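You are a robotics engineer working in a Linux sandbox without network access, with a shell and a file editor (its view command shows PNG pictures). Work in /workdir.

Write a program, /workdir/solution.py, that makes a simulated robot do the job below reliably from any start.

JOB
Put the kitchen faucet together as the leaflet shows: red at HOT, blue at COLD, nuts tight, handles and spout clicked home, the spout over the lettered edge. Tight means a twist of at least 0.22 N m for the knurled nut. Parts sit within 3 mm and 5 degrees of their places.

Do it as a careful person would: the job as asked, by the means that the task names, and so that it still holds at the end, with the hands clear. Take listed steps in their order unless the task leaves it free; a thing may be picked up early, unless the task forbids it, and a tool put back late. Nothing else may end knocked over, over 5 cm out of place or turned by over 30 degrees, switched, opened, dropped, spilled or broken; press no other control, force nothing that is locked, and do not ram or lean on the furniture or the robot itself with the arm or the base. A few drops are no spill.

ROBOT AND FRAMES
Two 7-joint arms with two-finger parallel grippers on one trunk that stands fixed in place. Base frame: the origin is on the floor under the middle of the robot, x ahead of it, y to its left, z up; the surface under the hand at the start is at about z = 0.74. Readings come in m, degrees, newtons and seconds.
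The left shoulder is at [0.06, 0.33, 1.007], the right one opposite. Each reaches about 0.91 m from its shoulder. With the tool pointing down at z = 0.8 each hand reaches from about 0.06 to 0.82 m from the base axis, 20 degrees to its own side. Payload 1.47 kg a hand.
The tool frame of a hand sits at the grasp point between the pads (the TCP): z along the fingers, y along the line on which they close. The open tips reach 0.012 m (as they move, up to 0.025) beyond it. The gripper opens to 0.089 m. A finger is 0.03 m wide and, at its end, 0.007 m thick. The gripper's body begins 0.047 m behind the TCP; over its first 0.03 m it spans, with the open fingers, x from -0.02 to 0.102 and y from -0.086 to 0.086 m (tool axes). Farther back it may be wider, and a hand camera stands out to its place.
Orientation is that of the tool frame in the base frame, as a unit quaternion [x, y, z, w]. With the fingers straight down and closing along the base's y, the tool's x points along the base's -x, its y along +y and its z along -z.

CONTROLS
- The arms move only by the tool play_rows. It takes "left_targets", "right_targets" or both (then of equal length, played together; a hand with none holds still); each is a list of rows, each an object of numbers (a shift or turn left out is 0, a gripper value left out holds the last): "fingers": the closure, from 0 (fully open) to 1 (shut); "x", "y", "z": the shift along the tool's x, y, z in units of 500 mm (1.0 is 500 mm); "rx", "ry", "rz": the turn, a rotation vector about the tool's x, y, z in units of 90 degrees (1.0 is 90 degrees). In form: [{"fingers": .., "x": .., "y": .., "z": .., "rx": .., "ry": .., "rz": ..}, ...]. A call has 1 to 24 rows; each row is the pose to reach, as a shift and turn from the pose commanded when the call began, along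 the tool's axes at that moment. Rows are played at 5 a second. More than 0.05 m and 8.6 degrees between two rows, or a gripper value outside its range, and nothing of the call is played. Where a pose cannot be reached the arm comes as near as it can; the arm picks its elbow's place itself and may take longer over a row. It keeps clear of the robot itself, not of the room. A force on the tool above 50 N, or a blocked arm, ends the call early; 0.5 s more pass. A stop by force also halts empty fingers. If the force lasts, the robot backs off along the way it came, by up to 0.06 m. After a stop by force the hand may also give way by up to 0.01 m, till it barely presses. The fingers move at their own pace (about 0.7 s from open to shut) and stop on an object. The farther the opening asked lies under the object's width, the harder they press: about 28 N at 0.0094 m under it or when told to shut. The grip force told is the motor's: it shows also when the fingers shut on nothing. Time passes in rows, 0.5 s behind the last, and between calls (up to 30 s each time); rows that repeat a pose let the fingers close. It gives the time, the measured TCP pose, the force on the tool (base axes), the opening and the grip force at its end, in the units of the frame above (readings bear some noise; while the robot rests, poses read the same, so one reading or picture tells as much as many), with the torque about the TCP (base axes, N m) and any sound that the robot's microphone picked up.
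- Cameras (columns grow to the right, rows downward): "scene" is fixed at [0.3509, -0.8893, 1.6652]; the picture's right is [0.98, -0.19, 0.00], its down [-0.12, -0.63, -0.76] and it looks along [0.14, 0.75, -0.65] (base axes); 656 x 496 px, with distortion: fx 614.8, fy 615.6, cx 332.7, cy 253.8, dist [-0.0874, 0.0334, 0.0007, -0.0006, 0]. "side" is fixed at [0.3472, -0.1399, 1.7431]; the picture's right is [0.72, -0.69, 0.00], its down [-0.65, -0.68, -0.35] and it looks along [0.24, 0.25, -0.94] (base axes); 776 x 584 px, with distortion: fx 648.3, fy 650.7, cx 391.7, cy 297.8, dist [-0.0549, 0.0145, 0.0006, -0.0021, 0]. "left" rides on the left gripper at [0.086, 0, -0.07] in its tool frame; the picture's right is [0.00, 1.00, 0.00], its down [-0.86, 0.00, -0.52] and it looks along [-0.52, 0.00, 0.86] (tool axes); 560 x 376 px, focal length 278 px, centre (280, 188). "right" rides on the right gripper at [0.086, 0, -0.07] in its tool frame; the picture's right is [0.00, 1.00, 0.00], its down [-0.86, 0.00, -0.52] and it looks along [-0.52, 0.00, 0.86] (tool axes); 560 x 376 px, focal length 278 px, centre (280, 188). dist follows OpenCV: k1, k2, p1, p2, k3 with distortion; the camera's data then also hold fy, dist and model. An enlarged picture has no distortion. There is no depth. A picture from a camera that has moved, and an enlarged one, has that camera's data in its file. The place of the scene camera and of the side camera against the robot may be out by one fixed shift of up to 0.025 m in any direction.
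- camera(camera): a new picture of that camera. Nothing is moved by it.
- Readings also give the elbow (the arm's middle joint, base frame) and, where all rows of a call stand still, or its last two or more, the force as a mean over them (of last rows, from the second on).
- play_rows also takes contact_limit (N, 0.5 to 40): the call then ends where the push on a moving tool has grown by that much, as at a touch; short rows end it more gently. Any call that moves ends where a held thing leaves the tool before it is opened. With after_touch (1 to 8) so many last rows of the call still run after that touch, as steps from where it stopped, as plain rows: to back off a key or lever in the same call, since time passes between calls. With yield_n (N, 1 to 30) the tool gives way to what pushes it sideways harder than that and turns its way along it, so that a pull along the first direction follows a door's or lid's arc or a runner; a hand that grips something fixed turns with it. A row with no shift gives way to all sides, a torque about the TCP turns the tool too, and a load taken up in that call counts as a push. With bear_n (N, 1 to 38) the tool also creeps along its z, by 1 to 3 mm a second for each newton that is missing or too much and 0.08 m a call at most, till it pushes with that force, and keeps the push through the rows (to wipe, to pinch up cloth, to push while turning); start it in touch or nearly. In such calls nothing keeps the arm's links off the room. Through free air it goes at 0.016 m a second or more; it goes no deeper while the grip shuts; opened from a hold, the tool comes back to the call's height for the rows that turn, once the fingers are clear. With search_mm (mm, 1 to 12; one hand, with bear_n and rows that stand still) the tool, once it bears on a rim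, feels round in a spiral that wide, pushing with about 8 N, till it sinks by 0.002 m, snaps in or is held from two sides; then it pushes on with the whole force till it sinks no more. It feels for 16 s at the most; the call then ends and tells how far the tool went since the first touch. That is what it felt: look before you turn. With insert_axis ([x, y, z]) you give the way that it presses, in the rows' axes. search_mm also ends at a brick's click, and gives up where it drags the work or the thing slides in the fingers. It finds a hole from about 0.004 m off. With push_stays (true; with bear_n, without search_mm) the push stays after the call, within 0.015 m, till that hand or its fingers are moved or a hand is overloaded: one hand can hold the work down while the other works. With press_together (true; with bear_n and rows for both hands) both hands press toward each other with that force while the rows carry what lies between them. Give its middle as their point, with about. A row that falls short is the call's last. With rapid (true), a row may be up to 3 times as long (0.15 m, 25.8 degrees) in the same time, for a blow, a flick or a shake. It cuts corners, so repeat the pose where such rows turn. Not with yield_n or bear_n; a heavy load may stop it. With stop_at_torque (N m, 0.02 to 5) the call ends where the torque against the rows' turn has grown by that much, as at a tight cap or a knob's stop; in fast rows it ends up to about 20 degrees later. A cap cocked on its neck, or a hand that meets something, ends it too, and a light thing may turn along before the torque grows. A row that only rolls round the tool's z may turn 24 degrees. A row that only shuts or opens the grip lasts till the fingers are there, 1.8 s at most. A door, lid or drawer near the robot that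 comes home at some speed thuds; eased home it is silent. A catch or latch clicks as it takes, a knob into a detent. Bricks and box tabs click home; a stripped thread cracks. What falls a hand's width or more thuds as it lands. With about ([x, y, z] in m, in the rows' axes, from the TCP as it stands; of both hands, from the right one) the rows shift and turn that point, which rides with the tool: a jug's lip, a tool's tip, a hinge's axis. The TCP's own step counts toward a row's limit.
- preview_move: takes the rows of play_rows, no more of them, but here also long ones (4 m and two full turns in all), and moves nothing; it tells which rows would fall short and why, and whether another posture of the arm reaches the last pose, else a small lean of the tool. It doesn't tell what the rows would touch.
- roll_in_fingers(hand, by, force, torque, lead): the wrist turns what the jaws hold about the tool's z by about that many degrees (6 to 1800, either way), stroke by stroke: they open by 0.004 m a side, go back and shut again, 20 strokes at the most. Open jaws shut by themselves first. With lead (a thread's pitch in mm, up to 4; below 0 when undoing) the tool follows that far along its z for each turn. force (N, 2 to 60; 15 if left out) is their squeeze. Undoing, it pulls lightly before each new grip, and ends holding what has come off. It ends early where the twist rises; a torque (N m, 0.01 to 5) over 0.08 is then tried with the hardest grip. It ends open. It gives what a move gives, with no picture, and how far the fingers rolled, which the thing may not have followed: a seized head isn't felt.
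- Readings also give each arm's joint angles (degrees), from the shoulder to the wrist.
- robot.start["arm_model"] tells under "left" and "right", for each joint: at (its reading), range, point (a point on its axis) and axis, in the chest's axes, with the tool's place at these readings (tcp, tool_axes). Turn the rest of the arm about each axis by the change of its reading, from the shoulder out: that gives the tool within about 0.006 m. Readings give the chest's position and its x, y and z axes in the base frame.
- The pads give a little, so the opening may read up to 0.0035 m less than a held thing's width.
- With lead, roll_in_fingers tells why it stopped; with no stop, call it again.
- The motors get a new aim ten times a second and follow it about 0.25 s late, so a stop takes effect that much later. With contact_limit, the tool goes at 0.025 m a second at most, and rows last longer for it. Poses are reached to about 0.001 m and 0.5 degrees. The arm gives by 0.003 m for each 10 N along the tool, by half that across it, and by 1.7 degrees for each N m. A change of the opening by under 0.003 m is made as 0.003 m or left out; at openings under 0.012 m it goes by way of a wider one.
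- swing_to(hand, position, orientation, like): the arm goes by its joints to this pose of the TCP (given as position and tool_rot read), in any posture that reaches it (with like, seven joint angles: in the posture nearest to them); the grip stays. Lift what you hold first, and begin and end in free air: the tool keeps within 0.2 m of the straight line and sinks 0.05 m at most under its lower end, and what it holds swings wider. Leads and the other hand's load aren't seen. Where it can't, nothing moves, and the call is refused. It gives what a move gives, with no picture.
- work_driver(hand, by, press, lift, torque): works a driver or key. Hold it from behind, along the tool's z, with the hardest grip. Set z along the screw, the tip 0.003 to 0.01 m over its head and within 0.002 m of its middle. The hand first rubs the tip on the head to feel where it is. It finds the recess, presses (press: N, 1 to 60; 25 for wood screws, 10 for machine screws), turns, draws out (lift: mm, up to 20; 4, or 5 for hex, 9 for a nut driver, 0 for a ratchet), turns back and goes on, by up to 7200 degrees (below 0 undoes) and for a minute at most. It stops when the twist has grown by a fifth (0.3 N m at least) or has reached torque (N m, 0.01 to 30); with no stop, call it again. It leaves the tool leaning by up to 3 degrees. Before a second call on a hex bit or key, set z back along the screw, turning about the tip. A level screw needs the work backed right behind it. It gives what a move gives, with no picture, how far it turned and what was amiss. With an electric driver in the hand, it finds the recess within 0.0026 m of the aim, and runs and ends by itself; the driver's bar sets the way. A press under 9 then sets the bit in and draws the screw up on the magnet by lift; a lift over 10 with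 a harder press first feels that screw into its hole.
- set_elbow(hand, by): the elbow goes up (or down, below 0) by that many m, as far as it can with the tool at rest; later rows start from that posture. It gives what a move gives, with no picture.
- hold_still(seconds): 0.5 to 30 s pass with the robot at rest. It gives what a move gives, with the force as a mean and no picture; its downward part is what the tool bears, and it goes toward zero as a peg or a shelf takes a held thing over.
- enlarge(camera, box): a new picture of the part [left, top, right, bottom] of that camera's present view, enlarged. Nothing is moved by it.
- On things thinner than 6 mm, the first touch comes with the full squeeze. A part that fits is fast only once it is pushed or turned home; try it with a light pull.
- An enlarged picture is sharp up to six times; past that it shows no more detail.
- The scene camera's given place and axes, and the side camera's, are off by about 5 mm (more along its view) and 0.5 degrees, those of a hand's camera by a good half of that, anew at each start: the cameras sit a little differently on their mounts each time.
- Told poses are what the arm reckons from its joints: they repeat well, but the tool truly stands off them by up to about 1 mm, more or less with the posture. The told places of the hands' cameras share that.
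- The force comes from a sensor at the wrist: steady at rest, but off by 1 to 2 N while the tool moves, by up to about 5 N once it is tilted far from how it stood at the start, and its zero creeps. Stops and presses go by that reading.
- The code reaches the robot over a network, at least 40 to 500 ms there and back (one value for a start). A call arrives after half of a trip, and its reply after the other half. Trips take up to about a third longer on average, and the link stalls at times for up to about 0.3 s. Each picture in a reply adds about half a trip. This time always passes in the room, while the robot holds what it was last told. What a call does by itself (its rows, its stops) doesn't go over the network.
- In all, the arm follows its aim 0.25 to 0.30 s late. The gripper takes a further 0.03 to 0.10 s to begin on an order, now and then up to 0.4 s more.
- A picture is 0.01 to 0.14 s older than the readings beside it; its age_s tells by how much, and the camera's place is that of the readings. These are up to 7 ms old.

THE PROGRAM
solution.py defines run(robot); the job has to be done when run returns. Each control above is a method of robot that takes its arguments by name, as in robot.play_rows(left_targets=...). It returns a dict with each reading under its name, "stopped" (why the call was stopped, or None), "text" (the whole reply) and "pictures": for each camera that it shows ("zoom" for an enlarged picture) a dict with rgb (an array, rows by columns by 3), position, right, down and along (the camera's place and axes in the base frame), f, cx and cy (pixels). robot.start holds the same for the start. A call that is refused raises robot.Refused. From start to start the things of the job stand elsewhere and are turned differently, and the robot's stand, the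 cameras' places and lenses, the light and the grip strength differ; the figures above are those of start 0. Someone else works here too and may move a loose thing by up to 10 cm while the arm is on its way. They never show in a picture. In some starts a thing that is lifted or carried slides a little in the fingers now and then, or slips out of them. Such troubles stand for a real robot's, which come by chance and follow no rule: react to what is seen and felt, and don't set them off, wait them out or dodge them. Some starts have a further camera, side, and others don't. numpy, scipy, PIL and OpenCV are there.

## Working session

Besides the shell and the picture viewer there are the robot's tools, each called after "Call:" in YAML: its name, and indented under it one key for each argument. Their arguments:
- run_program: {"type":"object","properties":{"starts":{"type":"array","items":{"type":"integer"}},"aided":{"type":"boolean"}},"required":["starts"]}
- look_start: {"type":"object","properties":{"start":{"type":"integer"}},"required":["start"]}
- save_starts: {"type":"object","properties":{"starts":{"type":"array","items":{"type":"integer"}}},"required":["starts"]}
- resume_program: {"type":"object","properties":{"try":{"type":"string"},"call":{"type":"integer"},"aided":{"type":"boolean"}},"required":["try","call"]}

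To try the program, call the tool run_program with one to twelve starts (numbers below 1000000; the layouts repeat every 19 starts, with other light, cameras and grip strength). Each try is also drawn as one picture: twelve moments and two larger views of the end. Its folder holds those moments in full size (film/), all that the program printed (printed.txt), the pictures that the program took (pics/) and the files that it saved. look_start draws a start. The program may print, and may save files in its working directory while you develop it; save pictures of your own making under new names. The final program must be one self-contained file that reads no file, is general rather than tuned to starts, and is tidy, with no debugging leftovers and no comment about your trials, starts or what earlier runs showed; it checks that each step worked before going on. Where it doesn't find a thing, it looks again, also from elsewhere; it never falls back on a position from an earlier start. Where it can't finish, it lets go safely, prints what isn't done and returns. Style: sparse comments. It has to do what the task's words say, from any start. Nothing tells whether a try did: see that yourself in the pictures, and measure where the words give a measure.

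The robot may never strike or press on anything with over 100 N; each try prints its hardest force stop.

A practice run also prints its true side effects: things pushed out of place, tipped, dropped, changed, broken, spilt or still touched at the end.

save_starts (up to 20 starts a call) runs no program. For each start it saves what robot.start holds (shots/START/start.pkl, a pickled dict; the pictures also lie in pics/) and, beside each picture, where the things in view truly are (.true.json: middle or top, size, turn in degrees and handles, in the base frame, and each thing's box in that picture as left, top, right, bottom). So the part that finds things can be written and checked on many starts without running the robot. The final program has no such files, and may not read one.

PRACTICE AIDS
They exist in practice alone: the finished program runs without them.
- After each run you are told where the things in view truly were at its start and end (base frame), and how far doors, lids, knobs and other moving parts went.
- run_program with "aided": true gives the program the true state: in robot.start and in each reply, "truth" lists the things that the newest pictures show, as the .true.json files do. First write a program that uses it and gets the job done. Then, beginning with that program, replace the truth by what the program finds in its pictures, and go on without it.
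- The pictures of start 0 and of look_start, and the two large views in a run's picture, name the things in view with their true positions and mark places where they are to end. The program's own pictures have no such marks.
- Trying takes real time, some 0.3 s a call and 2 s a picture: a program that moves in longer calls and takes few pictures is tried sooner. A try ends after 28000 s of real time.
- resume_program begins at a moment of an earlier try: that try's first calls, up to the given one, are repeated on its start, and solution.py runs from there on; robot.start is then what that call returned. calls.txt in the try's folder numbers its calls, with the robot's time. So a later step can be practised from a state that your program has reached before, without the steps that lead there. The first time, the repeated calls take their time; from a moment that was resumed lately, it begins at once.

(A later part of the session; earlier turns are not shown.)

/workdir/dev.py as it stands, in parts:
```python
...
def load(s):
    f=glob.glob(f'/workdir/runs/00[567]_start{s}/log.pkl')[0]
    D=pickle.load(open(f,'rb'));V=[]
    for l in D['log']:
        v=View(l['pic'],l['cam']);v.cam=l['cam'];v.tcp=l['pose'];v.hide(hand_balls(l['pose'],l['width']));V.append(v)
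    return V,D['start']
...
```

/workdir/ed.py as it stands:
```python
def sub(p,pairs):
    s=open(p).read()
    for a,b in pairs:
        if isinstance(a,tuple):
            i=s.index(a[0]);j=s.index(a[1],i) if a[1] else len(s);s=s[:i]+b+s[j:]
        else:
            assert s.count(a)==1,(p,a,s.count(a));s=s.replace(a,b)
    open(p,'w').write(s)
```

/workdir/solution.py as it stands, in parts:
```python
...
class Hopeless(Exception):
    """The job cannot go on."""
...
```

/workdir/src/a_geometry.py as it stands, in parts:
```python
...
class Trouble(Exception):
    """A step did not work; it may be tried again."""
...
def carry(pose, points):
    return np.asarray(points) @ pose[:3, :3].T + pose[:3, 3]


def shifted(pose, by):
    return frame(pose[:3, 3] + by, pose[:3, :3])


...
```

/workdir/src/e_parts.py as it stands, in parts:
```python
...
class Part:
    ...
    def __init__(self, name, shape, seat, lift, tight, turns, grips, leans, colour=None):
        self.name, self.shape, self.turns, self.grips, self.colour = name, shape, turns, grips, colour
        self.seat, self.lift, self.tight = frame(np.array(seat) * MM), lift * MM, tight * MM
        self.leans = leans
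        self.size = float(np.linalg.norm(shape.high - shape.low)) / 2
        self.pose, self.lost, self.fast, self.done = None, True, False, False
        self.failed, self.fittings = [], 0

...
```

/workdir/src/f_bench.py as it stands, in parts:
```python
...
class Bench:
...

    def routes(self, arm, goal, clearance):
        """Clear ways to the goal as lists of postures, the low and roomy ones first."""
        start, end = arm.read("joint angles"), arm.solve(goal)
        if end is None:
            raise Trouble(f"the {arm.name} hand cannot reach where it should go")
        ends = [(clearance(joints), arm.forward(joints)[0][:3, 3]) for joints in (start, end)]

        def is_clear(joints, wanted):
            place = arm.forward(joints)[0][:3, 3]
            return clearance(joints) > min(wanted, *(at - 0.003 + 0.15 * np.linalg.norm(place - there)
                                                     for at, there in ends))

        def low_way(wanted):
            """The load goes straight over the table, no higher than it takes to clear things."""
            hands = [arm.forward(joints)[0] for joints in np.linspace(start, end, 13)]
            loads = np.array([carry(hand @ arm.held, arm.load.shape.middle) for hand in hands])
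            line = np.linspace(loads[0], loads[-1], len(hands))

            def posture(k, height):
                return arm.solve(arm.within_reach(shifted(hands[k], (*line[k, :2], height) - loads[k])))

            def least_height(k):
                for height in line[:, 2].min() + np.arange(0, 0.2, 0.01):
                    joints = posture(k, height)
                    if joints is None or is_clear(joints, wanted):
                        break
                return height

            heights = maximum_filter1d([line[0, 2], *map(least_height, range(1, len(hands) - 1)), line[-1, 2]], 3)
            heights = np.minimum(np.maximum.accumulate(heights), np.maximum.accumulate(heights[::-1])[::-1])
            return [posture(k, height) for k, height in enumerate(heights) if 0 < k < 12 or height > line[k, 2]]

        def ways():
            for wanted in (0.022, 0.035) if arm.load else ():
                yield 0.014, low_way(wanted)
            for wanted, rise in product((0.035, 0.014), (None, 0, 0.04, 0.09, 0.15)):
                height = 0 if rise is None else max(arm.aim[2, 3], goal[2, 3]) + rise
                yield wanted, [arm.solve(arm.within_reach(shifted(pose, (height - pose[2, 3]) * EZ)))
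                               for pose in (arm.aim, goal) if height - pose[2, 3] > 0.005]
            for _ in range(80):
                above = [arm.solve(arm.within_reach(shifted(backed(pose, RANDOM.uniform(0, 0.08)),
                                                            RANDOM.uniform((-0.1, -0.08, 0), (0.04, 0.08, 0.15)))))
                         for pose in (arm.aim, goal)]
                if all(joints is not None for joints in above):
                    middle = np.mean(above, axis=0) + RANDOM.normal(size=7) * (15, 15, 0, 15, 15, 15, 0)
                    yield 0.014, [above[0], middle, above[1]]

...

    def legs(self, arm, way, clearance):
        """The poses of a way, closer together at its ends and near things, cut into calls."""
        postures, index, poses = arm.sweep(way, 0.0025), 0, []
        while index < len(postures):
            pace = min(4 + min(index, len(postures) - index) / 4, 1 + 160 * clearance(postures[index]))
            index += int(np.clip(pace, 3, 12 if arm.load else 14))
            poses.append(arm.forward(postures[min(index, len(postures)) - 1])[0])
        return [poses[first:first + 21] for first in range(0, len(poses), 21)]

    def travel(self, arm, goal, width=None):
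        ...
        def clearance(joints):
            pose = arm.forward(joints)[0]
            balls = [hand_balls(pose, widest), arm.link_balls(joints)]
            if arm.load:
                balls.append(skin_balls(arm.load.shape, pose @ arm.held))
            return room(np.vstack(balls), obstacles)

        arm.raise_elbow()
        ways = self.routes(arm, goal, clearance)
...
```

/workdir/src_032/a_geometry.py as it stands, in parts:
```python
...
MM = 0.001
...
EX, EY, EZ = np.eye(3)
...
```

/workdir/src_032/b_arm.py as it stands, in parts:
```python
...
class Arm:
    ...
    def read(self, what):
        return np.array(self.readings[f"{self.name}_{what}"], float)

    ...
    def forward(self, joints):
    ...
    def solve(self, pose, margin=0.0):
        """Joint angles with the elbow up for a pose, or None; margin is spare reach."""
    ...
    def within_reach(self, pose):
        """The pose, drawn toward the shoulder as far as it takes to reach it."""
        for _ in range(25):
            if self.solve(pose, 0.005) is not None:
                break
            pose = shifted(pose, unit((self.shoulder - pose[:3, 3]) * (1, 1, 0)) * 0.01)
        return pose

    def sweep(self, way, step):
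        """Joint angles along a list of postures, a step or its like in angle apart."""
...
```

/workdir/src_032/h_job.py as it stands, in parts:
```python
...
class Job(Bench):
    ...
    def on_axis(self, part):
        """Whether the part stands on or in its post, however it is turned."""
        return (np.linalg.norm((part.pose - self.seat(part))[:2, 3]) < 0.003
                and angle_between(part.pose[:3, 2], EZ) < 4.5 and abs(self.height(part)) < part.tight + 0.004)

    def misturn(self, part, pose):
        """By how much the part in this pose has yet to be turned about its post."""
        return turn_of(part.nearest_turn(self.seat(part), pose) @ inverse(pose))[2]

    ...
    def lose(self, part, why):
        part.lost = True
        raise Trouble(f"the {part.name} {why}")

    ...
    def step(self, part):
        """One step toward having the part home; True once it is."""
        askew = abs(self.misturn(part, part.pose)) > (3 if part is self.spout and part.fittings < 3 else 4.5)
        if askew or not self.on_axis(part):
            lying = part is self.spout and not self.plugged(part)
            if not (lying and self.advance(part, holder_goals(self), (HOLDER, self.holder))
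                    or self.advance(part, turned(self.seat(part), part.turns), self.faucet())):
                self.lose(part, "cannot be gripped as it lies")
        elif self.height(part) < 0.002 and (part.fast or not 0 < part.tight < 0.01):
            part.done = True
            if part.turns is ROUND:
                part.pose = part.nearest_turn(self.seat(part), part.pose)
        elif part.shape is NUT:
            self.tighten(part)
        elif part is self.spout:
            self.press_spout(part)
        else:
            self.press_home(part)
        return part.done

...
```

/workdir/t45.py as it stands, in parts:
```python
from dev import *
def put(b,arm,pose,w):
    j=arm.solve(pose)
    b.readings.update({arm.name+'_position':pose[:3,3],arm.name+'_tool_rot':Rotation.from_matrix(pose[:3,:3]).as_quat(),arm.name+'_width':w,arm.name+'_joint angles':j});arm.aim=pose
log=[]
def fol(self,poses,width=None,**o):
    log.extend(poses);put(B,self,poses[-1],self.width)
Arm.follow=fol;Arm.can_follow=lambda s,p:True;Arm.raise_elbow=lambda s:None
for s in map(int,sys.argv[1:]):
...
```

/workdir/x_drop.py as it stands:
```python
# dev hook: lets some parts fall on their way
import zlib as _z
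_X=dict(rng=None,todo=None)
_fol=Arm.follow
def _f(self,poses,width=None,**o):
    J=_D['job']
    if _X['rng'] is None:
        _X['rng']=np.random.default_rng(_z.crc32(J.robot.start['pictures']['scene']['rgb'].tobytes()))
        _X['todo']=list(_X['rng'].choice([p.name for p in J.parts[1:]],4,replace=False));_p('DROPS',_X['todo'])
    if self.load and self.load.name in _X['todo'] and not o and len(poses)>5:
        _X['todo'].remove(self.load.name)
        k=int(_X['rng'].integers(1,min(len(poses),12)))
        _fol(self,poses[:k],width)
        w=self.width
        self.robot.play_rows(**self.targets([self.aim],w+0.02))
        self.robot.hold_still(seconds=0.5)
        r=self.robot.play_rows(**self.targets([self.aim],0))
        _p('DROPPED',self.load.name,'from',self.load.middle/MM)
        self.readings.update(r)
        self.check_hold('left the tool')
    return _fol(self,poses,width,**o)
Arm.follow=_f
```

```bash
cd /workdir && sed 's/^        try:$/        try:\n            if (s,p.name) in((0,"cold cartridge"),(6,"cold cartridge"),(1,"cold handle"),(6,"cold handle")) or (s==9 and first): dbg(b,a,shifted(g.goal,p.lift*EZ)@g.pinch)/' t45.py | sed 's/^log=\[\]/log=[]\ndef dbg(b,arm,goal):\n    ob=b.obstacles(arm.load)+b.keep_off(arm)\n    def cl(j):\n        pose=arm.forward(j)[0]\n        return [round(room(x,ob)\/MM) for x in (hand_balls(pose,arm.width),arm.link_balls(j),skin_balls(arm.load.shape,pose@arm.held))]\n    s,e=arm.read("joint angles"),arm.solve(goal);print(arm.load.name,s.round(),e.round())\n    for j in np.linspace(s,e,7):\n        h=arm.forward(j)[0];k=arm.solve(h);print("  ",h[:3,3].round(3),h[:3,2].round(2),cl(j),None if k is None else k.round())/' > t46.py && timeout 300 python t46.py 0 6 1 9
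```

```text
cold cartridge [ 6. 55.  0. 58.  0. 59. -2.] [35. 48.  0. 59. -3. 65. 21.]
   [0.781 0.248 0.838] [ 0.14 -0.02 -0.99] [8, 61, 40] [ 6. 55.  0. 58.  0. 59. -2.]
   [0.77  0.19  0.848] [ 0.14 -0.02 -0.99] [-21, 64, -9] [11. 54.  0. 58. -0. 60.  2.]
   [0.754 0.134 0.858] [ 0.13 -0.03 -0.99] [6, 91, 9] [16. 53.  0. 58. -1. 61.  6.]
   [0.734 0.079 0.868] [ 0.13 -0.03 -0.99] [21, 121, 20] [21. 52.  0. 59. -1. 62. 10.]
   [0.709 0.026 0.878] [ 0.13 -0.03 -0.99] [21, 143, 21] [26. 50.  0. 59. -2. 63. 13.]
   [ 0.68  -0.024  0.888] [ 0.13 -0.03 -0.99] [31, 139, 21] [30. 49.  0. 59. -2. 64. 17.]
   [ 0.647 -0.071  0.898] [ 0.13 -0.04 -0.99] [41, 122, 10] [35. 48.  0. 59. -3. 65. 21.]
0: 96:58/79 NONE 19:101/120 40:218/429 25:103/140 37:104/140 31:98/130 24:102/130 26:87/110 32:121/159 12s
cold cartridge [ 13.  56.   0.  57.   7.  53. 155.] [  41.   57.    0.   46.   -3.   62. -168.]
   [0.787 0.141 0.838] [ 0.21 -0.15 -0.97] [13, 72, 14] [ 13.  56.   0.  57.   7.  53. 155.]
   [0.773 0.085 0.848] [ 0.21 -0.14 -0.97] [-2, 75, -21] [ 18.  57.   0.  55.   5.  54. 101.]
   [0.754 0.031 0.858] [ 0.21 -0.14 -0.97] [12, 98, 1] [23. 57.  0. 54.  3. 56. 47.]
   [ 0.731 -0.022  0.868] [ 0.21 -0.14 -0.97] [21, 112, 21] [27. 57.  0. 52.  2. 57. -6.]
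   [ 0.704 -0.072  0.878] [ 0.21 -0.13 -0.97] [20, 132, 20] [ 32.  57.   0.  50.   0.  59. -60.]
   [ 0.673 -0.12   0.888] [ 0.22 -0.13 -0.97] [29, 152, 22] [  37.   57.    0.   48.   -2.   60. -114.]
   [ 0.639 -0.165  0.898] [ 0.22 -0.13 -0.97] [40, 121, 10] [  41.   57.    0.   46.   -3.   62. -168.]
cold handle [   1.    9.    0.  134.    0.   37. -150.] [  15.   30.    0.   86.    0.   64. -120.]
   [ 0.501 -0.326  0.817] [ 0. -0. -1.] [37, 47, 40] [   1.    9.    0.  134.    0.   37. -150.]
   [ 0.534 -0.305  0.832] [ 0. -0. -1.] [20, 24, 27] [   3.   12.    0.  126.    0.   42. -145.]
   [ 0.565 -0.282  0.847] [ 0. -0. -1.] [6, 41, 7] [   5.   16.    0.  118.    0.   46. -140.]
   [ 0.592 -0.257  0.862] [ 0. -0. -1.] [3, 31, 0] [   8.   19.    0.  110.    0.   51. -135.]
   [ 0.615 -0.23   0.876] [ 0. -0. -1.] [17, 54, 20] [  10.   23.    0.  102.    0.   55. -130.]
   [ 0.634 -0.201  0.89 ] [ 0. -0. -1.] [10, 81, 14] [  13.   27.    0.   94.    0.   59. -125.]
   [ 0.65  -0.171  0.904] [ 0.  0. -1.] [24, 110, 9] [  15.   30.    0.   86.    0.   64. -120.]
6: 103:54/75 NONE 20:85/110 84:263/426 24:109/140 30:103/140 26:96/130 45:144/220 31:110/160 31:120/160 13s
cold handle [  9.  17.   0. 129. -62.  21. -85.] [ 28.  27.   0.  96. -37.  54. -85.]
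   [ 0.585 -0.265  0.816] [ 0.43 -0.25 -0.87] [20, 46, 20] [  9.  17.   0. 129. -62.  21. -85.]
   [ 0.609 -0.249  0.832] [ 0.44 -0.29 -0.85] [9, 48, 18] [ 12.  18.   0. 124. -58.  26. -85.]
   [ 0.627 -0.23   0.848] [ 0.43 -0.32 -0.84] [20, 63, 20] [ 15.  20.   0. 118. -54.  32. -85.]
   [ 0.64  -0.207  0.863] [ 0.42 -0.34 -0.84] [20, 84, 20] [ 18.  22.   0. 113. -50.  37. -85.]
   [ 0.648 -0.18   0.877] [ 0.41 -0.35 -0.84] [20, 105, 20] [ 22.  24.   0. 107. -45.  43. -85.]
   [ 0.649 -0.15   0.891] [ 0.38 -0.36 -0.85] [14, 119, 13] [ 25.  26.   0. 101. -41.  48. -85.]
   [ 0.646 -0.118  0.903] [ 0.35 -0.35 -0.87] [21, 137, 9] [ 28.  27.   0.  96. -37.  54. -85.]
1: NONE 21:103/120 25:100/120 36:109/140 25:107/140 35:118/140 34:108/127 54:115/237 24:92/120 30:123/160 21s
spout [   6.   16.    0.  118.   -5.   32. -117.] [ 12.  17.   0. 112. -78.  50. 164.]
   [ 0.622 -0.272  0.867] [ 0.24 -0.02 -0.97] [20, 134, 20] [   6.   16.    0.  118.   -5.   32. -117.]
   [ 0.62  -0.281  0.869] [ 0.24 -0.14 -0.96] [20, 135, 20] [  7.  17.   0. 117. -17.  35. -70.]
   [ 0.622 -0.293  0.875] [ 0.26 -0.27 -0.93] [21, 136, 23] [  8.  17.   0. 116. -29.  38. -23.]
   [ 0.63  -0.306  0.887] [ 0.3  -0.39 -0.87] [35, 139, 26] [  9.  17.   0. 115. -41.  41.  23.]
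   [ 0.641 -0.32   0.904] [ 0.37 -0.5  -0.78] [55, 143, 19] [ 10.  17.   0. 114. -54.  44.  70.]
   [ 0.657 -0.33   0.928] [ 0.45 -0.59 -0.67] [85, 149, 21] [ 11.  17.   0. 113. -66.  47. 117.]
   [ 0.676 -0.336  0.957] [ 0.55 -0.65 -0.53] [112, 158, 13] [ 12.  17.   0. 112. -78.  50. 164.]
9: 60:205/283 NONE 20:100/120 34:108/120 24:111/140 28:102/140 28:97/130 22:113/130 24:88/110 30:124/159 26s
```

```bash
cd /workdir && python - <<'E'
from ed import sub
sub('src/f_bench.py',[
('''        def low_way(wanted):
            """The load goes straight over the table, no higher than it takes to clear things."""''','''        def low_way(bow):
            """The load goes no higher than it takes to clear things, on a line that bows toward the robot."""'''),
('''            line = np.linspace(loads[0], loads[-1], len(hands))
''','''            line = np.linspace(loads[0], loads[-1], 13) - np.outer(1 - np.linspace(-1, 1, 13) ** 4, bow * EX)
'''),
('''is_clear(joints, wanted):
                        break
                return height''','''is_clear(joints, 0.022):
                        break
                return height'''),
('range(1, len(hands) - 1)), line[-1, 2]], 3)','range(1, 12)), line[-1, 2]], 3)'),
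('''            for wanted in (0.022, 0.035) if arm.load else ():
                yield 0.014, low_way(wanted)
''','''            if arm.load:
                lows = [way for way in map(low_way, (0, 0.03, 0.06)) if all(joints is not None for joints in way)]
                for way in sorted(lows, key=lambda way: round(max(arm.forward(joints)[0][2, 3] for joints in way) / 0.04)):
                    yield 0.014, way
'''),
])
E
timeout 570 ./par.sh t45.py
```

```text
0: 96:58/79 NONE 19:101/120 40:218/429 25:103/140 37:104/140 31:98/130 24:102/130 26:87/110 32:121/159 18s
1: NONE 21:103/120 25:100/120 41:88/120 25:107/140 35:118/140 34:108/127 54:115/237 24:92/120 30:123/160 28s
2: NONE NONE 25:91/120 34:116/150 25:103/140 38:105/140 122:93/130 146:101/130 24:90/120 32:121/159 25s
3: 80:43/49 NONE 20:86/110 32:107/120 26:104/140 33:99/140 31:103/130 22:108/130 24:91/120 92:124/164 25s
4: 78:65/82 NONE 18:99/110 34:110/120 23:111/140 37:117/140 33:97/127 24:107/130 24:91/120 32:121/159 19s
5: 127:60/91 21:103/120 22:103/120 28:102/120 28:102/140 29:102/140 144:96/130 24:107/130 30:129/160 31:120/160 21s
6: 103:54/75 NONE 27:80/100 97:175/305 24:109/140 30:103/140 26:96/130 26:101/127 31:110/160 31:120/160 19s
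7: 91:94/123 21:103/120 22:80/110 26:100/120 22:107/140 33:106/140 28:98/130 22:110/130 30:84/120 81:116/169 25s
8: 96:48/84 NONE 23:88/110 27:104/120 25:107/140 30:100/140 31:100/130 24:104/130 24:87/110 31:121/160 17s
9: 108:67/92 NONE 20:100/120 34:108/120 24:111/140 28:102/140 28:97/130 22:113/130 24:88/110 30:124/159 32s
10: 82:88/118 24:91/120 26:80/100 20:87/110 26:101/140 28:103/140 121:100/127 26:114/130 24:91/120 32:121/159 19s
11: 71:36/64 20:103/120 23:90/120 33:81/120 26:102/140 28:100/140 29:89/130 29:115/130 24:90/110 31:120/160 16s
12: 95:90/123 NONE 22:82/110 36:110/140 25:105/140 32:116/140 30:100/130 27:97/130 22:92/110 68:124/165 46s
13: 82:30/44 21:103/120 23:92/110 36:110/120 24:102/140 35:116/140 31:97/130 26:100/130 36:94/120 120:103/170 28s
14: 79:60/74 NONE 22:83/100 36:110/140 26:106/140 33:103/140 29:97/130 23:105/130 37:92/130 30:124/159 20s
15: 93:86/124 NONE 20:84/110 29:72/101 26:106/140 31:98/140 32:97/130 24:102/130 25:89/110 45:129/162 18s
16: 102:49/65 19:104/120 24:90/110 34:108/120 28:102/140 28:96/140 29:98/130 26:98/130 30:123/160 31:121/160 26s
17: 70:41/57 NONE 23:81/110 23:101/120 25:101/140 34:117/140 143:98/127 160:113/130 25:92/120 38:126/162 17s
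18: 53:50/74 NONE 26:88/120 37:104/130 24:103/140 35:113/140 134:103/130 27:99/130 25:90/120 31:120/160 18s
```

```bash
cd /workdir && cat > t46.py <<'E'
import re
src=open('t45.py').read().replace("from dev import *","""from dev import *
_s=open('src/f_bench.py').read().replace('''                for way in sorted(lows''','''                if DBG[0]:
                    for way in map(low_way,(0,0.03,0.06)):
                        print([None if j is None else (tuple((arm.forward(j)[0][:3,3]/MM).astype(int).tolist()),round(clearance(j)/MM)) for j in way][:8])
                        if all(j is not None for j in way): print('   ',[(round(clearance(j)/MM),int(is_clear(j,0.014))) for j in arm.sweep([start,*way,end],0.018)][:14])
                for way in sorted(lows''')
DBG=[0];exec(_s)
""").replace("        try:\n","        DBG[0]=(s,p.name) in((0,'cold cartridge'),(6,'cold cartridge'),(1,'cold handle'))\n        try:\n")
exec(src)
E
timeout 300 python t46.py 0 6 1
```

```text
0: 96:58/79 NONE 19:101/120 40:218/429 25:103/140 37:104/140 31:98/130 24:102/130 26:87/110 32:121/159 17s
6: 103:54/75 NONE 27:80/100 84:263/426 24:109/140 30:103/140 26:96/130 26:101/127 31:110/160 31:120/160 18s
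1: NONE 21:103/120 25:100/120 41:88/120 25:107/140 35:118/140 34:108/127 54:115/237 24:92/120 30:123/160 25s
```

```bash
cd /workdir && sed -i 's/DBG=\[0\];exec(_s)/DBG=[0];_B=Bench;exec(_s);_B.routes=Bench.routes/' t46.py && timeout 300 python t46.py 0 6 1 | cut -c1-260
```

```text
[((780, 247, 947), 23), ((769, 221, 947), 25), ((758, 194, 947), 38), ((747, 168, 917), 37), ((736, 141, 917), 39), ((725, 114, 917), 33), ((714, 88, 917), 30), ((702, 61, 917), 30)]
    [(7, 1), (7, 0), (7, 0), (8, 0), (11, 0), (16, 1), (23, 1), (22, 1), (25, 1), (31, 1), (38, 1), (37, 1), (37, 1), (37, 1)]
[((780, 247, 907), 11), ((754, 221, 907), 19), ((734, 194, 917), 39), ((719, 168, 917), 31), ((706, 141, 917), 30), ((695, 114, 917), 24), ((684, 88, 917), 27), ((672, 61, 917), 30)]
    [(7, 1), (7, 0), (8, 0), (11, 0), (9, 0), (12, 0), (19, 1), (30, 1), (39, 1), (34, 1), (31, 1), (30, 1), (30, 1), (29, 1)]
[((780, 247, 877), 8), ((738, 221, 877), 18), ((710, 194, 917), 30), ((691, 168, 937), 35), ((677, 141, 937), 23), ((665, 114, 937), 22), ((654, 88, 937), 30), ((643, 61, 927), 40)]
    [(8, 1), (8, 0), (8, 0), (3, 0), (4, 0), (9, 0), (18, 1), (28, 1), (22, 1), (23, 1), (30, 1), (37, 1), (41, 1), (35, 1)]
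0: 96:58/79 NONE 19:101/120 40:218/429 25:103/140 37:104/140 31:98/130 24:102/130 26:87/110 32:121/159 18s
[((787, 140, 948), 27), ((776, 116, 948), 25), ((766, 91, 948), 34), ((755, 65, 929), 34), ((744, 38, 919), 40), ((732, 10, 920), 46), ((719, -16, 920), 37), ((706, -43, 920), 31)]
    [(13, 0), (12, 0), (13, 0), (15, 1), (17, 1), (22, 1), (27, 1), (26, 1), (25, 1), (25, 1), (24, 1), (24, 1), (24, 1), (24, 1)]
[((787, 140, 918), 20), ((760, 116, 918), 24), ((741, 91, 918), 40), ((727, 65, 919), 40), ((715, 38, 919), 34), ((702, 10, 920), 30), ((689, -16, 920), 29), ((676, -43, 920), 29)]
    [(13, 1), (13, 0), (14, 0), (17, 1), (20, 1), (18, 1), (17, 1), (16, 1), (16, 1), (17, 1), (18, 1), (20, 1), (21, 1), (24, 1)]
[((787, 140, 888), 15), ((745, 116, 908), 32), ((717, 91, 918), 34), ((699, 65, 919), 29), ((685, 38, 929), 28), ((672, 10, 930), 23), ((659, -16, 930), 39), ((646, -43, 920), 29)]
    [(13, 1), (14, 0), (15, 1), (14, 1), (13, 0), (12, 0), (13, 0), (15, 1), (18, 1), (23, 1), (27, 1), (32, 1), (35, 1), (38, 1)]
6: 103:54/75 NONE 27:80/100 84:263/426 24:109/140 30:103/140 26:96/130 26:101/127 31:110/160 31:120/160 20s
[((589, -252, 985), 20), ((594, -239, 985), 23), ((599, -227, 985), 29), ((604, -215, 965), 28), ((609, -202, 955), 30), ((614, -190, 905), 37), ((619, -178, 905), 30), ((624, -166, 905), 22)]
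    [(13, 0), (-1, 0), (-8, 0), (-8, 0), (-8, 0), (-7, 0), (1, 0), (6, 0), (13, 0), (20, 1), (20, 1), (23, 1), (29, 1), (29, 1)]
[((574, -252, 965), 20), ((570, -239, 965), 25), ((571, -227, 965), 33), ((574, -215, 905), 35), ((579, -202, 905), 41), ((584, -190, 905), 39), ((589, -178, 905), 39), ((595, -166, 905), 30)]
    [(15, 1), (0, 0), (-5, 0), (-3, 0), (-2, 0), (3, 0), (11, 0), (18, 1), (21, 1), (20, 1), (25, 1), (33, 1), (28, 1), (29, 1)]
[((584, -264, 955), 19), ((558, -252, 955), 22), ((546, -239, 955), 37), ((543, -227, 902), 45), ((545, -215, 902), 52), ((549, -202, 902), 45), ((554, -190, 902), 40), ((559, -178, 902), 38)]
    [(14, 0), (-1, 0), (-6, 0), (-7, 0), (-5, 0), (0, 0), (5, 0), (10, 0), (19, 1), (20, 1), (22, 1), (37, 1), (37, 1), (39, 1)]
1: NONE 21:103/120 25:100/120 41:88/120 25:107/140 35:118/140 34:108/127 54:115/237 24:92/120 30:123/160 29s
```

```bash
cd /workdir && python - <<'E'
from ed import sub
s=open('src/f_bench.py').read()
i=s.index('    def routes(');j=s.index('    def legs(')
new='''    def low_way(self, arm, start, end, back, is_clear):
        """Postures that draw the load back by that much and then carry it no higher than it takes."""
        hands = [arm.forward(joints)[0] for joints in np.linspace(start, end, 13)]
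        loads = np.array([carry(hand @ arm.held, arm.load.shape.middle) for hand in hands])
        line = np.linspace(loads[0], loads[-1], 13) - np.outer(1 - np.linspace(0, 1, 13) ** 6, back * EX)

        def posture(k, height):
            return arm.solve(arm.within_reach(shifted(hands[k], (*line[k, :2], height) - loads[k])))

        def least_height(k):
            for height in (line[:, 2].min() if k else line[0, 2]) + np.arange(0, 0.2, 0.01):
                joints = posture(k, height)
                if joints is None or is_clear(joints, 0.022):
                    break
            return height

        heights = maximum_filter1d([*map(least_height, range(12)), line[12, 2]], 3)
        heights = np.minimum(np.maximum.accumulate(heights), np.maximum.accumulate(heights[::-1])[::-1])
        return round(heights.max() / 0.04), [posture(k, height) for k, height in enumerate(heights)]

    def routes(self, arm, goal, clearance):
        """Clear ways to the goal as lists of postures, the low and roomy ones first."""
        start, end = arm.read("joint angles"), arm.solve(goal)
        if end is None:
            raise Trouble(f"the {arm.name} hand cannot reach where it should go")
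        ends = [(clearance(joints), arm.forward(joints)[0][:3, 3]) for joints in (start, end)]

        def is_clear(joints, wanted):
            place = arm.forward(joints)[0][:3, 3]
            return clearance(joints) > min(wanted, *(at - 0.003 + 0.15 * np.linalg.norm(place - there)
                                                     for at, there in ends))

        def ways():
            lows = [self.low_way(arm, start, end, back, is_clear) for back in (0, 0.03, 0.06) if arm.load]
            for _, way in sorted(lows, key=lambda low: low[0]):
                yield 0.014, way
'''
k=s.index('            for wanted, rise in product((0.035',i)
open('src/f_bench.py','w').write(s[:i]+new+s[k:])
E
timeout 570 ./par.sh t45.py
```

```text
0: 97:58/79 NONE 19:101/120 42:103/120 25:102/140 37:104/140 31:98/130 24:102/130 26:87/110 32:121/159 17s
1: NONE 21:103/120 25:100/120 44:85/120 25:106/140 35:118/140 34:108/127 28:93/127 24:91/120 31:121/160 26s
2: NONE NONE 26:92/120 34:115/150 25:102/140 38:104/140 122:93/130 146:101/130 24:90/120 32:121/159 26s
3: 80:43/49 NONE 20:86/110 32:107/120 26:103/140 33:99/140 31:103/130 22:107/130 24:91/120 92:124/164 25s
4: 79:65/82 NONE 19:99/110 34:110/120 23:110/140 37:117/140 33:97/127 24:107/130 24:91/120 32:121/159 18s
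5: 127:60/91 21:103/120 22:103/120 28:102/120 28:101/140 29:102/140 144:96/130 25:107/130 34:90/130 31:120/160 21s
6: 103:54/75 NONE 20:85/110 166:106/119 24:109/140 30:102/140 26:95/130 28:99/130 31:109/160 31:120/160 18s
7: 91:94/123 21:103/120 22:80/110 26:100/120 22:107/140 34:106/140 28:97/130 22:110/130 34:92/140 92:103/139 23s
8: 97:48/83 NONE 23:88/110 27:104/120 25:106/140 30:100/140 31:99/130 25:104/130 24:86/110 31:121/160 16s
9: 104:71/101 NONE 21:100/120 34:108/120 24:110/140 28:102/140 28:97/130 22:113/130 24:88/110 30:124/159 31s
10: 82:88/118 24:91/120 17:85/110 20:87/110 26:101/140 29:103/140 121:100/127 26:114/130 24:90/120 32:121/159 19s
11: 71:36/65 20:103/120 24:90/120 33:81/120 26:102/140 28:100/140 29:89/130 29:115/130 24:90/110 31:120/160 16s
12: 95:90/123 NONE 22:82/110 37:110/140 25:105/140 32:116/140 31:100/130 27:96/130 23:92/110 73:113/155 48s
13: 83:30/45 21:103/120 24:92/110 36:110/120 24:101/140 35:116/140 31:96/130 26:99/130 35:122/160 120:103/170 26s
14: 81:60/74 NONE 22:82/100 36:110/140 26:105/140 33:103/140 30:97/130 24:105/130 39:92/140 30:124/159 20s
15: 93:86/124 NONE 20:84/110 26:90/120 26:106/140 31:98/140 32:97/130 24:102/130 25:89/110 45:129/162 19s
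16: 102:49/65 20:102/120 24:89/110 34:108/120 28:102/140 28:95/140 29:97/130 26:97/130 34:83/120 31:121/160 26s
17: 70:41/57 NONE 23:81/110 23:101/120 25:100/140 34:117/140 144:99/127 160:113/130 25:91/120 38:125/162 18s
18: 53:50/74 NONE 26:87/120 37:104/130 24:102/140 36:112/140 134:103/130 27:99/130 25:90/120 31:120/160 17s
```

```bash
cd /workdir && sed -i 's/if joints is None or is_clear(joints, 0.022):/if joints is None or is_clear(joints, 0.018 + 0.15 * arm.load.size):/' src/f_bench.py && ls runs/031_start61 | head; cat runs/031_start61/printed.txt | head -30; grep -n "handle" runs/03[01]_start*/notes.txt | grep "review" | cut -c1-170 | head -20
```

```text
calls.txt
film
film.png
pics
printed.txt
solution.py
the cold handle was missed
the faucet is together
runs/030_start0/notes.txt:209:  review#24 hot handle s=0.30 d=[-0.53  0.72  1.38] r=[0.   0.   1.45] yaw 1.3 tilt 0.0 | true-fit [-0.04 -0.13 -0.38] yaw -89.0 tilt 0
runs/030_start0/notes.txt:227:  review#25 hot handle s=0.29 d=[-0.2   0.29  0.22] r=[0.   0.   1.44] yaw 1.3 tilt 0.0 | true-fit [ 0.62  0.29 -0.22] yaw -89.0 tilt 0
runs/030_start0/notes.txt:252:  review#28 cold handle s=0.26 d=[ 0.05 -0.01  0.09] r=[ 0.    0.   -1.04] yaw -1.2 tilt 0.0 | true-fit [ 0.8  -0.21 -0.09] yaw 179.0 tilt 0
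runs/030_start40/notes.txt:216:  review#27 hot handle s=0.26 d=[0.28 0.72 0.22] r=[0.   0.   0.58] yaw 0.5 tilt 0.0 | true-fit [-0.23  0.4  -0.22] yaw -180.0 tilt 0
runs/030_start40/notes.txt:246:  review#31 cold handle s=0.27 d=[-0.17 -0.11 -0.01] r=[ 0.    0.   -0.21] yaw 89.7 tilt 0.0 | true-fit [0.39 0.43 0.01] yaw -90.0 tilt 0
runs/030_start41/notes.txt:229:  review#27 hot handle s=0.31 d=[-0.28  0.   -0.02] r=[ 0.   0.  -0.7] yaw 89.3 tilt 0.0 | true-fit [ 0.54 -0.42  0.02] yaw 179.0 tilt 0
runs/030_start41/notes.txt:252:  review#30 cold handle s=0.27 d=[-0.06 -0.26 -0.27] r=[ 0.    0.   -0.55] yaw -0.5 tilt 0.0 | true-fit [0.29 0.05 0.27] yaw 0.0 tilt 0
runs/030_start48/notes.txt:201:  review#24 hot handle s=0.27 d=[-0.59  0.25  0.07] r=[0.   0.   0.11] yaw 0.2 tilt 0.0 | true-fit [ 0.83  0.08 -0.07] yaw 90.0 tilt 0
runs/030_start48/notes.txt:229:  review#27 cold handle s=0.30 d=[ 0.19 -0.16 -0.16] r=[0.  0.  0.2] yaw 0.2 tilt 0.0 | true-fit [-0.12 -0.31  0.16] yaw 180.0 tilt 0
runs/030_start50/notes.txt:204:  review#25 hot handle s=0.30 d=[-0.36 -0.1   0.05] r=[ 0.    0.   -0.63] yaw 89.3 tilt 0.0 | true-fit [ 0.33 -0.58 -0.05] yaw -1.0 tilt 0
runs/030_start50/notes.txt:228:  review#28 cold handle s=0.25 d=[ 0.06 -0.06 -0.28] r=[0.   0.   0.75] yaw 90.7 tilt 0.0 | true-fit [ 0.02 -0.42  0.28] yaw -90.0 tilt 0
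runs/030_start51/notes.txt:213:  review#24 hot handle s=0.30 d=[-0.31  0.47  0.04] r=[0.   0.   0.17] yaw 0.2 tilt 0.0 | true-fit [ 0.4  -0.2  -0.04] yaw -180.0 tilt 0
runs/030_start51/notes.txt:239:  review#27 cold handle s=0.26 d=[-0.01 -0.15 -0.19] r=[ 0.    0.   -0.71] yaw -0.7 tilt 0.0 | true-fit [ 0.15 -0.39  0.19] yaw 89.0 tilt 0
```

```bash
cd /workdir && python - <<'E'
from ed import sub
sub('src/h_job.py',[
('''        askew = abs(self.misturn(part, part.pose)) > (3 if part is self.spout and part.fittings < 3 else 4.5)
        if askew or not self.on_axis(part):''','''        allowed = 4.5 if part.fittings > 2 else 3 if part is self.spout else 3.7
        if abs(self.misturn(part, part.pose)) > allowed or not self.on_axis(part):'''),
('''                self.lose(part, "cannot be gripped as it lies")''','''                part.impasses += 1
                if part.impasses > 3:
                    raise Hopeless(f"the {part.name} cannot be gripped as it lies")
                self.lose(part, "needs another look before it can be gripped")'''),
])
sub('src/e_parts.py',[('self.failed, self.fittings = [], 0','self.failed, self.fittings, self.impasses = [], 0, 0')])
sub('x_drop.py',[('''    if self.load and self.load.name in _X['todo'] and not o and len(poses)>5:''','''    if self.load and self.load.name in _X['todo'] and not o and len(poses)>5 and (len(poses)<21 or _X['rng'].random()<0.7):'''),
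("k=int(_X['rng'].integers(1,min(len(poses),12)))","k=int(_X['rng'].integers(1,len(poses)))")])
E
./build.sh x_drop.py; python -c "import ast;ast.parse(open('solution.py').read())"
```

```text
(no output)
```

Call:
run_program:
  starts: [76,77,78,79,80,81,82,83]
  aided: true

```text
start 76: the program ran to its end; ended at 1442 s after 675 calls; force stops 0; side effects: none; picture: runs/033_start76/film.png
truly, at the start (base frame, m): deck plate middle [0.537, 0.049, 0.748], turned -94.0 degrees; hot cartridge middle [0.535, 0.218, 0.768], turned -162.0 degrees; cold cartridge middle [0.782, 0.247, 0.768], turned -164.0 degrees; spout collar middle [0.415, 0.086, 0.752], turned 124.0 degrees; knurled nut middle [0.482, 0.282, 0.75], turned -178.0 degrees; red capped handle middle [0.448, -0.128, 0.757], turned -95.0 degrees; knurled nut middle [0.439, 0.205, 0.75], turned -66.0 degrees; blue capped handle middle [0.506, -0.203, 0.757], turned 180.0 degrees; faucet spout middle [0.579, -0.085, 0.779], turned 58.0 degrees
truly, at the end (base frame, m): deck plate middle [0.649, 0.029, 0.798], turned -90.0 degrees; hot cartridge middle [0.65, 0.132, 0.83], turned -123.0 degrees; cold cartridge middle [0.765, 0.219, 0.754], turned 146.0 degrees; spout collar middle [0.415, 0.086, 0.752], turned 124.0 degrees; knurled nut middle [0.482, 0.282, 0.75], turned -178.0 degrees; red capped handle middle [0.448, -0.128, 0.757], turned -95.0 degrees; knurled nut middle [0.439, 0.205, 0.75], turned -66.0 degrees; blue capped handle middle [0.503, -0.207, 0.757], turned -172.0 degrees; faucet spout middle [0.666, -0.23, 0.836], turned -44.0 degrees; folded blue t-shirt middle [0.611, -0.45, 0.769], turned -89.0 degrees; folded blue t-shirt middle [0.607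, -0.448, 0.749], turned -91.0 degrees
the spout slipped out of the fingers
the deck plate is not where it was
the hot cartridge slipped out of the fingers
the cold cartridge slipped out of the fingers
the cold cartridge needs another look before it can be gripped
the cold cartridge needs another look before it can be gripped
the cold cartridge needs another look before it can be gripped
the cold cartridge cannot be gripped as it lies
not done: cold cartridge, hot nut, cold nut, hot handle, cold handle, collar, spout

start 77: the program ran to its end; ended at 1952 s after 1094 calls; force stops 0; side effects: none; picture: runs/033_start77/film.png
truly, at the start (base frame, m): deck plate middle [0.52, -0.065, 0.748], turned -87.0 degrees; hot cartridge middle [0.757, -0.075, 0.768], turned 91.0 degrees; cold cartridge middle [0.571, 0.26, 0.768], turned 178.0 degrees; spout collar middle [0.434, -0.051, 0.752], turned 34.0 degrees; knurled nut middle [0.527, 0.192, 0.75], turned -52.0 degrees; red capped handle middle [0.492, -0.251, 0.757], turned -84.0 degrees; knurled nut middle [0.476, 0.113, 0.75], turned -170.0 degrees; blue capped handle middle [0.59, -0.267, 0.757], turned -75.0 degrees; faucet spout middle [0.744, -0.249, 0.755], turned 169.0 degrees
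truly, at the end (base frame, m): deck plate middle [0.651, -0.019, 0.798], turned -90.0 degrees; hot cartridge middle [0.65, 0.081, 0.83], turned 94.0 degrees; cold cartridge middle [0.65, -0.122, 0.83], turned 93.0 degrees; spout collar middle [0.651, -0.02, 0.818], turned 45.0 degrees; knurled nut middle [0.65, -0.122, 0.827], turned -59.0 degrees; red capped handle middle [0.65, 0.081, 0.857], turned -90.0 degrees; knurled nut middle [0.65, 0.082, 0.827], turned -158.0 degrees; blue capped handle middle [0.65, -0.122, 0.857], turned 0.0 degrees; faucet spout middle [0.604, -0.021, 0.9], turned -89.0 degrees; folded blue t-shirt middle [0.611, -0.5, 0.769], turned -89.0 degrees; folded blue t-shirt middle [0.607, -0.498, 0.749], turned -91.0 degrees
the spout slipped out of the fingers
the spout slipped out of the fingers
the cold cartridge slipped out of the fingers
the hot nut slipped out of the fingers
the cold handle has shifted
the collar slipped out of the fingers
the faucet is together

start 78: the program ran to its end; ended at 2198 s after 1256 calls; force stops 0; side effects: fc handle cold on the floor; picture: runs/033_start78/film.png
truly, at the start (base frame, m): deck plate middle [0.604, 0.086, 0.748], turned -80.0 degrees; hot cartridge middle [0.829, 0.255, 0.768], turned 27.0 degrees; cold cartridge middle [0.72, 0.287, 0.768], turned 122.0 degrees; spout collar middle [0.492, 0.095, 0.752], turned 83.0 degrees; knurled nut middle [0.533, 0.283, 0.75], turned -20.0 degrees; red capped handle middle [0.459, -0.068, 0.757], turned -141.0 degrees; knurled nut middle [0.484, 0.198, 0.75], turned -3.0 degrees; blue capped handle middle [0.52, -0.193, 0.757], turned -131.0 degrees; faucet spout middle [0.715, -0.198, 0.755], turned 176.0 degrees
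truly, at the end (base frame, m): deck plate middle [0.7, 0.031, 0.798], turned -90.0 degrees; hot cartridge middle [0.7, 0.132, 0.83], turned 29.0 degrees; cold cartridge middle [0.7, -0.072, 0.83], turned 128.0 degrees; spout collar middle [0.492, 0.095, 0.752], turned 83.0 degrees; knurled nut middle [0.7, -0.072, 0.827], turned 135.0 degrees; red capped handle middle [0.7, 0.132, 0.857], turned -180.0 degrees; knurled nut middle [0.7, 0.132, 0.827], turned -83.0 degrees; blue capped handle middle [0.028, -0.439, 0.017], turned 50.0 degrees; faucet spout middle [0.709, -0.224, 0.835], turned -56.0 degrees; folded blue t-shirt middle [0.661, -0.45, 0.769], turned -89.0 degrees
the deck plate could not be drawn out
the hot nut slipped out of the fingers
the cold nut slipped out of the fingers
the cold handle was missed
the cold handle slipped out of the fingers
the cold handle is nowhere to be seen
not done: cold handle, collar, spout

start 79: the program ran to its end; ended at 3118 s after 1451 calls; force stops 0; side effects: none; picture: runs/033_start79/film.png
truly, at the start (base frame, m): deck plate middle [0.544, -0.071, 0.748], turned -79.0 degrees; hot cartridge middle [0.727, -0.069, 0.768], turned -24.0 degrees; cold cartridge middle [0.752, 0.054, 0.768], turned -63.0 degrees; spout collar middle [0.436, -0.186, 0.752], turned 142.0 degrees; knurled nut middle [0.432, 0.127, 0.75], turned 142.0 degrees; red capped handle middle [0.483, -0.27, 0.757], turned 135.0 degrees; knurled nut middle [0.446, 0.021, 0.75], turned 15.0 degrees; blue capped handle middle [0.572, -0.364, 0.757], turned 14.0 degrees; faucet spout middle [0.683, -0.342, 0.766], turned -89.0 degrees
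truly, at the end (base frame, m): deck plate middle [0.65, -0.121, 0.798], turned -90.0 degrees; hot cartridge middle [0.65, -0.018, 0.83], turned -17.0 degrees; cold cartridge middle [0.65, -0.223, 0.83], turned -72.0 degrees; spout collar middle [0.436, -0.186, 0.752], turned 142.0 degrees; knurled nut middle [0.65, -0.018, 0.827], turned 132.0 degrees; red capped handle middle [0.483, -0.27, 0.757], turned 135.0 degrees; knurled nut middle [0.65, -0.222, 0.833], turned 4.0 degrees; blue capped handle middle [0.572, -0.364, 0.757], turned 14.0 degrees; faucet spout middle [0.652, -0.358, 0.836], turned -78.0 degrees; folded blue t-shirt middle [0.611, -0.6, 0.769], turned -89.0 degrees; folded blue t-shirt middle [0.607, -0.598, 0.749], turned -91.0 degrees
the spout slipped out of the fingers
the hot cartridge slipped out of the fingers
the hot cartridge cannot be made out in the hand
the cold cartridge slipped out of the fingers
the cold nut slipped out of the fingers
the cold nut is nowhere to be seen
not done: cold nut, hot handle, cold handle, collar, spout

start 80: the program ran to its end; ended at 1817 s after 1047 calls; force stops 0; side effects: none; picture: runs/033_start80/film.png
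truly, at the start (base frame, m): deck plate middle [0.531, 0.05, 0.748], turned -96.0 degrees; hot cartridge middle [0.747, 0.068, 0.768], turned -24.0 degrees; cold cartridge middle [0.55, 0.233, 0.768], turned -97.0 degrees; spout collar middle [0.438, -0.023, 0.752], turned -154.0 degrees; knurled nut middle [0.543, 0.305, 0.75], turned -80.0 degrees; red capped handle middle [0.421, -0.15, 0.757], turned -4.0 degrees; knurled nut middle [0.482, 0.231, 0.75], turned 109.0 degrees; blue capped handle middle [0.507, -0.14, 0.757], turned 39.0 degrees; faucet spout middle [0.585, -0.098, 0.765], turned -149.0 degrees
truly, at the end (base frame, m): deck plate middle [0.651, 0.03, 0.798], turned -90.0 degrees; hot cartridge middle [0.65, 0.131, 0.83], turned -134.0 degrees; cold cartridge middle [0.649, -0.072, 0.83], turned -96.0 degrees; spout collar middle [0.65, 0.03, 0.818], turned -150.0 degrees; knurled nut middle [0.65, -0.072, 0.827], turned -89.0 degrees; red capped handle middle [0.65, 0.131, 0.857], turned 90.0 degrees; knurled nut middle [0.65, 0.132, 0.827], turned 104.0 degrees; blue capped handle middle [0.649, -0.072, 0.857], turned 0.0 degrees; faucet spout middle [0.605, 0.03, 0.9], turned -91.0 degrees; folded blue t-shirt middle [0.611, -0.45, 0.769], turned -89.0 degrees; folded blue t-shirt middle [0.607, -0.448, 0.749], turned -91.0 degrees
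the hot cartridge slipped out of the fingers
the hot nut slipped out of the fingers
the hot handle slipped out of the fingers
the faucet is together

start 81: the program ran to its end; ended at 1158 s after 598 calls; force stops 0; side effects: none; picture: runs/033_start81/film.png
truly, at the start (base frame, m): deck plate middle [0.523, -0.024, 0.748], turned -95.0 degrees; hot cartridge middle [0.75, -0.053, 0.768], turned -118.0 degrees; cold cartridge middle [0.734, 0.055, 0.768], turned 81.0 degrees; spout collar middle [0.537, 0.193, 0.752], turned -173.0 degrees; knurled nut middle [0.442, 0.204, 0.75], turned -135.0 degrees; red capped handle middle [0.433, -0.083, 0.757], turned 113.0 degrees; knurled nut middle [0.439, 0.061, 0.75], turned -37.0 degrees; blue capped handle middle [0.544, -0.21, 0.757], turned 61.0 degrees; faucet spout middle [0.668, -0.257, 0.755], turned -154.0 degrees
truly, at the end (base frame, m): deck plate middle [0.651, -0.021, 0.798], turned -90.0 degrees; hot cartridge middle [0.75, -0.053, 0.768], turned -118.0 degrees; cold cartridge middle [0.734, 0.055, 0.768], turned 81.0 degrees; spout collar middle [0.537, 0.193, 0.752], turned -173.0 degrees; knurled nut middle [0.442, 0.204, 0.75], turned -135.0 degrees; red capped handle middle [0.433, -0.083, 0.757], turned 113.0 degrees; knurled nut middle [0.439, 0.061, 0.75], turned -37.0 degrees; blue capped handle middle [0.544, -0.21, 0.757], turned 61.0 degrees; faucet spout middle [0.652, -0.245, 0.837], turned -90.0 degrees; folded blue t-shirt middle [0.611, -0.501, 0.769], turned -89.0 degrees; folded blue t-shirt middle [0.607, -0.498, 0.749], turned -91.0 degrees
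the deck plate has turned in the fingers
the deck plate needs another look before it can be gripped
the deck plate needs another look before it can be gripped
the deck plate needs another look before it can be gripped
the deck plate cannot be gripped as it lies
not done: deck plate, hot cartridge, cold cartridge, hot nut, cold nut, hot handle, cold handle, collar, spout

start 82: the program ran to its end; ended at 1121 s after 560 calls; force stops 0; side effects: none; picture: runs/033_start82/film.png
truly, at the start (base frame, m): deck plate middle [0.532, -0.042, 0.748], turned -83.0 degrees; hot cartridge middle [0.689, 0.117, 0.768], turned -150.0 degrees; cold cartridge middle [0.797, 0.134, 0.768], turned 89.0 degrees; spout collar middle [0.461, 0.161, 0.752], turned 165.0 degrees; knurled nut middle [0.542, 0.17, 0.75], turned -154.0 degrees; red capped handle middle [0.423, -0.059, 0.757], turned -173.0 degrees; knurled nut middle [0.444, 0.051, 0.75], turned 100.0 degrees; blue capped handle middle [0.501, -0.326, 0.757], turned -74.0 degrees; faucet spout middle [0.671, -0.32, 0.761], turned 48.0 degrees
truly, at the end (base frame, m): deck plate middle [0.651, -0.07, 0.798], turned -90.0 degrees; hot cartridge middle [0.69, 0.154, 0.761], turned 172.0 degrees; cold cartridge middle [0.797, 0.134, 0.768], turned 89.0 degrees; spout collar middle [0.461, 0.161, 0.752], turned 165.0 degrees; knurled nut middle [0.542, 0.17, 0.75], turned -154.0 degrees; red capped handle middle [0.423, -0.059, 0.757], turned -173.0 degrees; knurled nut middle [0.444, 0.051, 0.75], turned 100.0 degrees; blue capped handle middle [0.501, -0.326, 0.757], turned -74.0 degrees; faucet spout middle [0.652, -0.299, 0.837], turned -88.0 degrees; folded blue t-shirt middle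 [0.612, -0.558, 0.769], turned -91.0 degrees; folded blue t-shirt middle [0.607, -0.55, 0.749], turned -92.0 degrees
the hot cartridge slipped out of the fingers
the hot cartridge is nowhere to be seen
not done: hot cartridge, cold cartridge, hot nut, cold nut, hot handle, cold handle, collar, spout

start 83: the program ran to its end; ended at 1320 s after 861 calls; force stops 0; side effects: none; picture: runs/033_start83/film.png
truly, at the start (base frame, m): deck plate middle [0.52, -0.069, 0.748], turned -95.0 degrees; hot cartridge middle [0.576, 0.101, 0.768], turned 147.0 degrees; cold cartridge middle [0.739, -0.025, 0.768], turned 129.0 degrees; spout collar middle [0.452, -0.294, 0.752], turned 109.0 degrees; knurled nut middle [0.459, 0.162, 0.75], turned -49.0 degrees; red capped handle middle [0.431, -0.144, 0.757], turned -87.0 degrees; knurled nut middle [0.447, 0.01, 0.75], turned 178.0 degrees; blue capped handle middle [0.539, -0.304, 0.757], turned 169.0 degrees; faucet spout middle [0.618, -0.235, 0.782], turned -126.0 degrees
truly, at the end (base frame, m): deck plate middle [0.651, -0.07, 0.798], turned -90.0 degrees; hot cartridge middle [0.65, 0.032, 0.83], turned 145.0 degrees; cold cartridge middle [0.65, -0.172, 0.83], turned 121.0 degrees; spout collar middle [0.452, -0.294, 0.752], turned 109.0 degrees; knurled nut middle [0.65, 0.032, 0.827], turned -49.0 degrees; red capped handle middle [0.431, -0.144, 0.757], turned -87.0 degrees; knurled nut middle [0.642, -0.173, 0.847], turned -158.0 degrees; blue capped handle middle [0.539, -0.304, 0.757], turned 169.0 degrees; faucet spout middle [0.747, -0.295, 0.837], turned 90.0 degrees; folded blue t-shirt middle [0.611, -0.55, 0.769], turned -89.0 degrees; folded blue t-shirt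 middle [0.607, -0.548, 0.749], turned -91.0 degrees
the hot cartridge slipped out of the fingers
the cold nut slipped out of the fingers
the cold nut is nowhere to be seen
not done: cold nut, hot handle, cold handle, collar, spout
```

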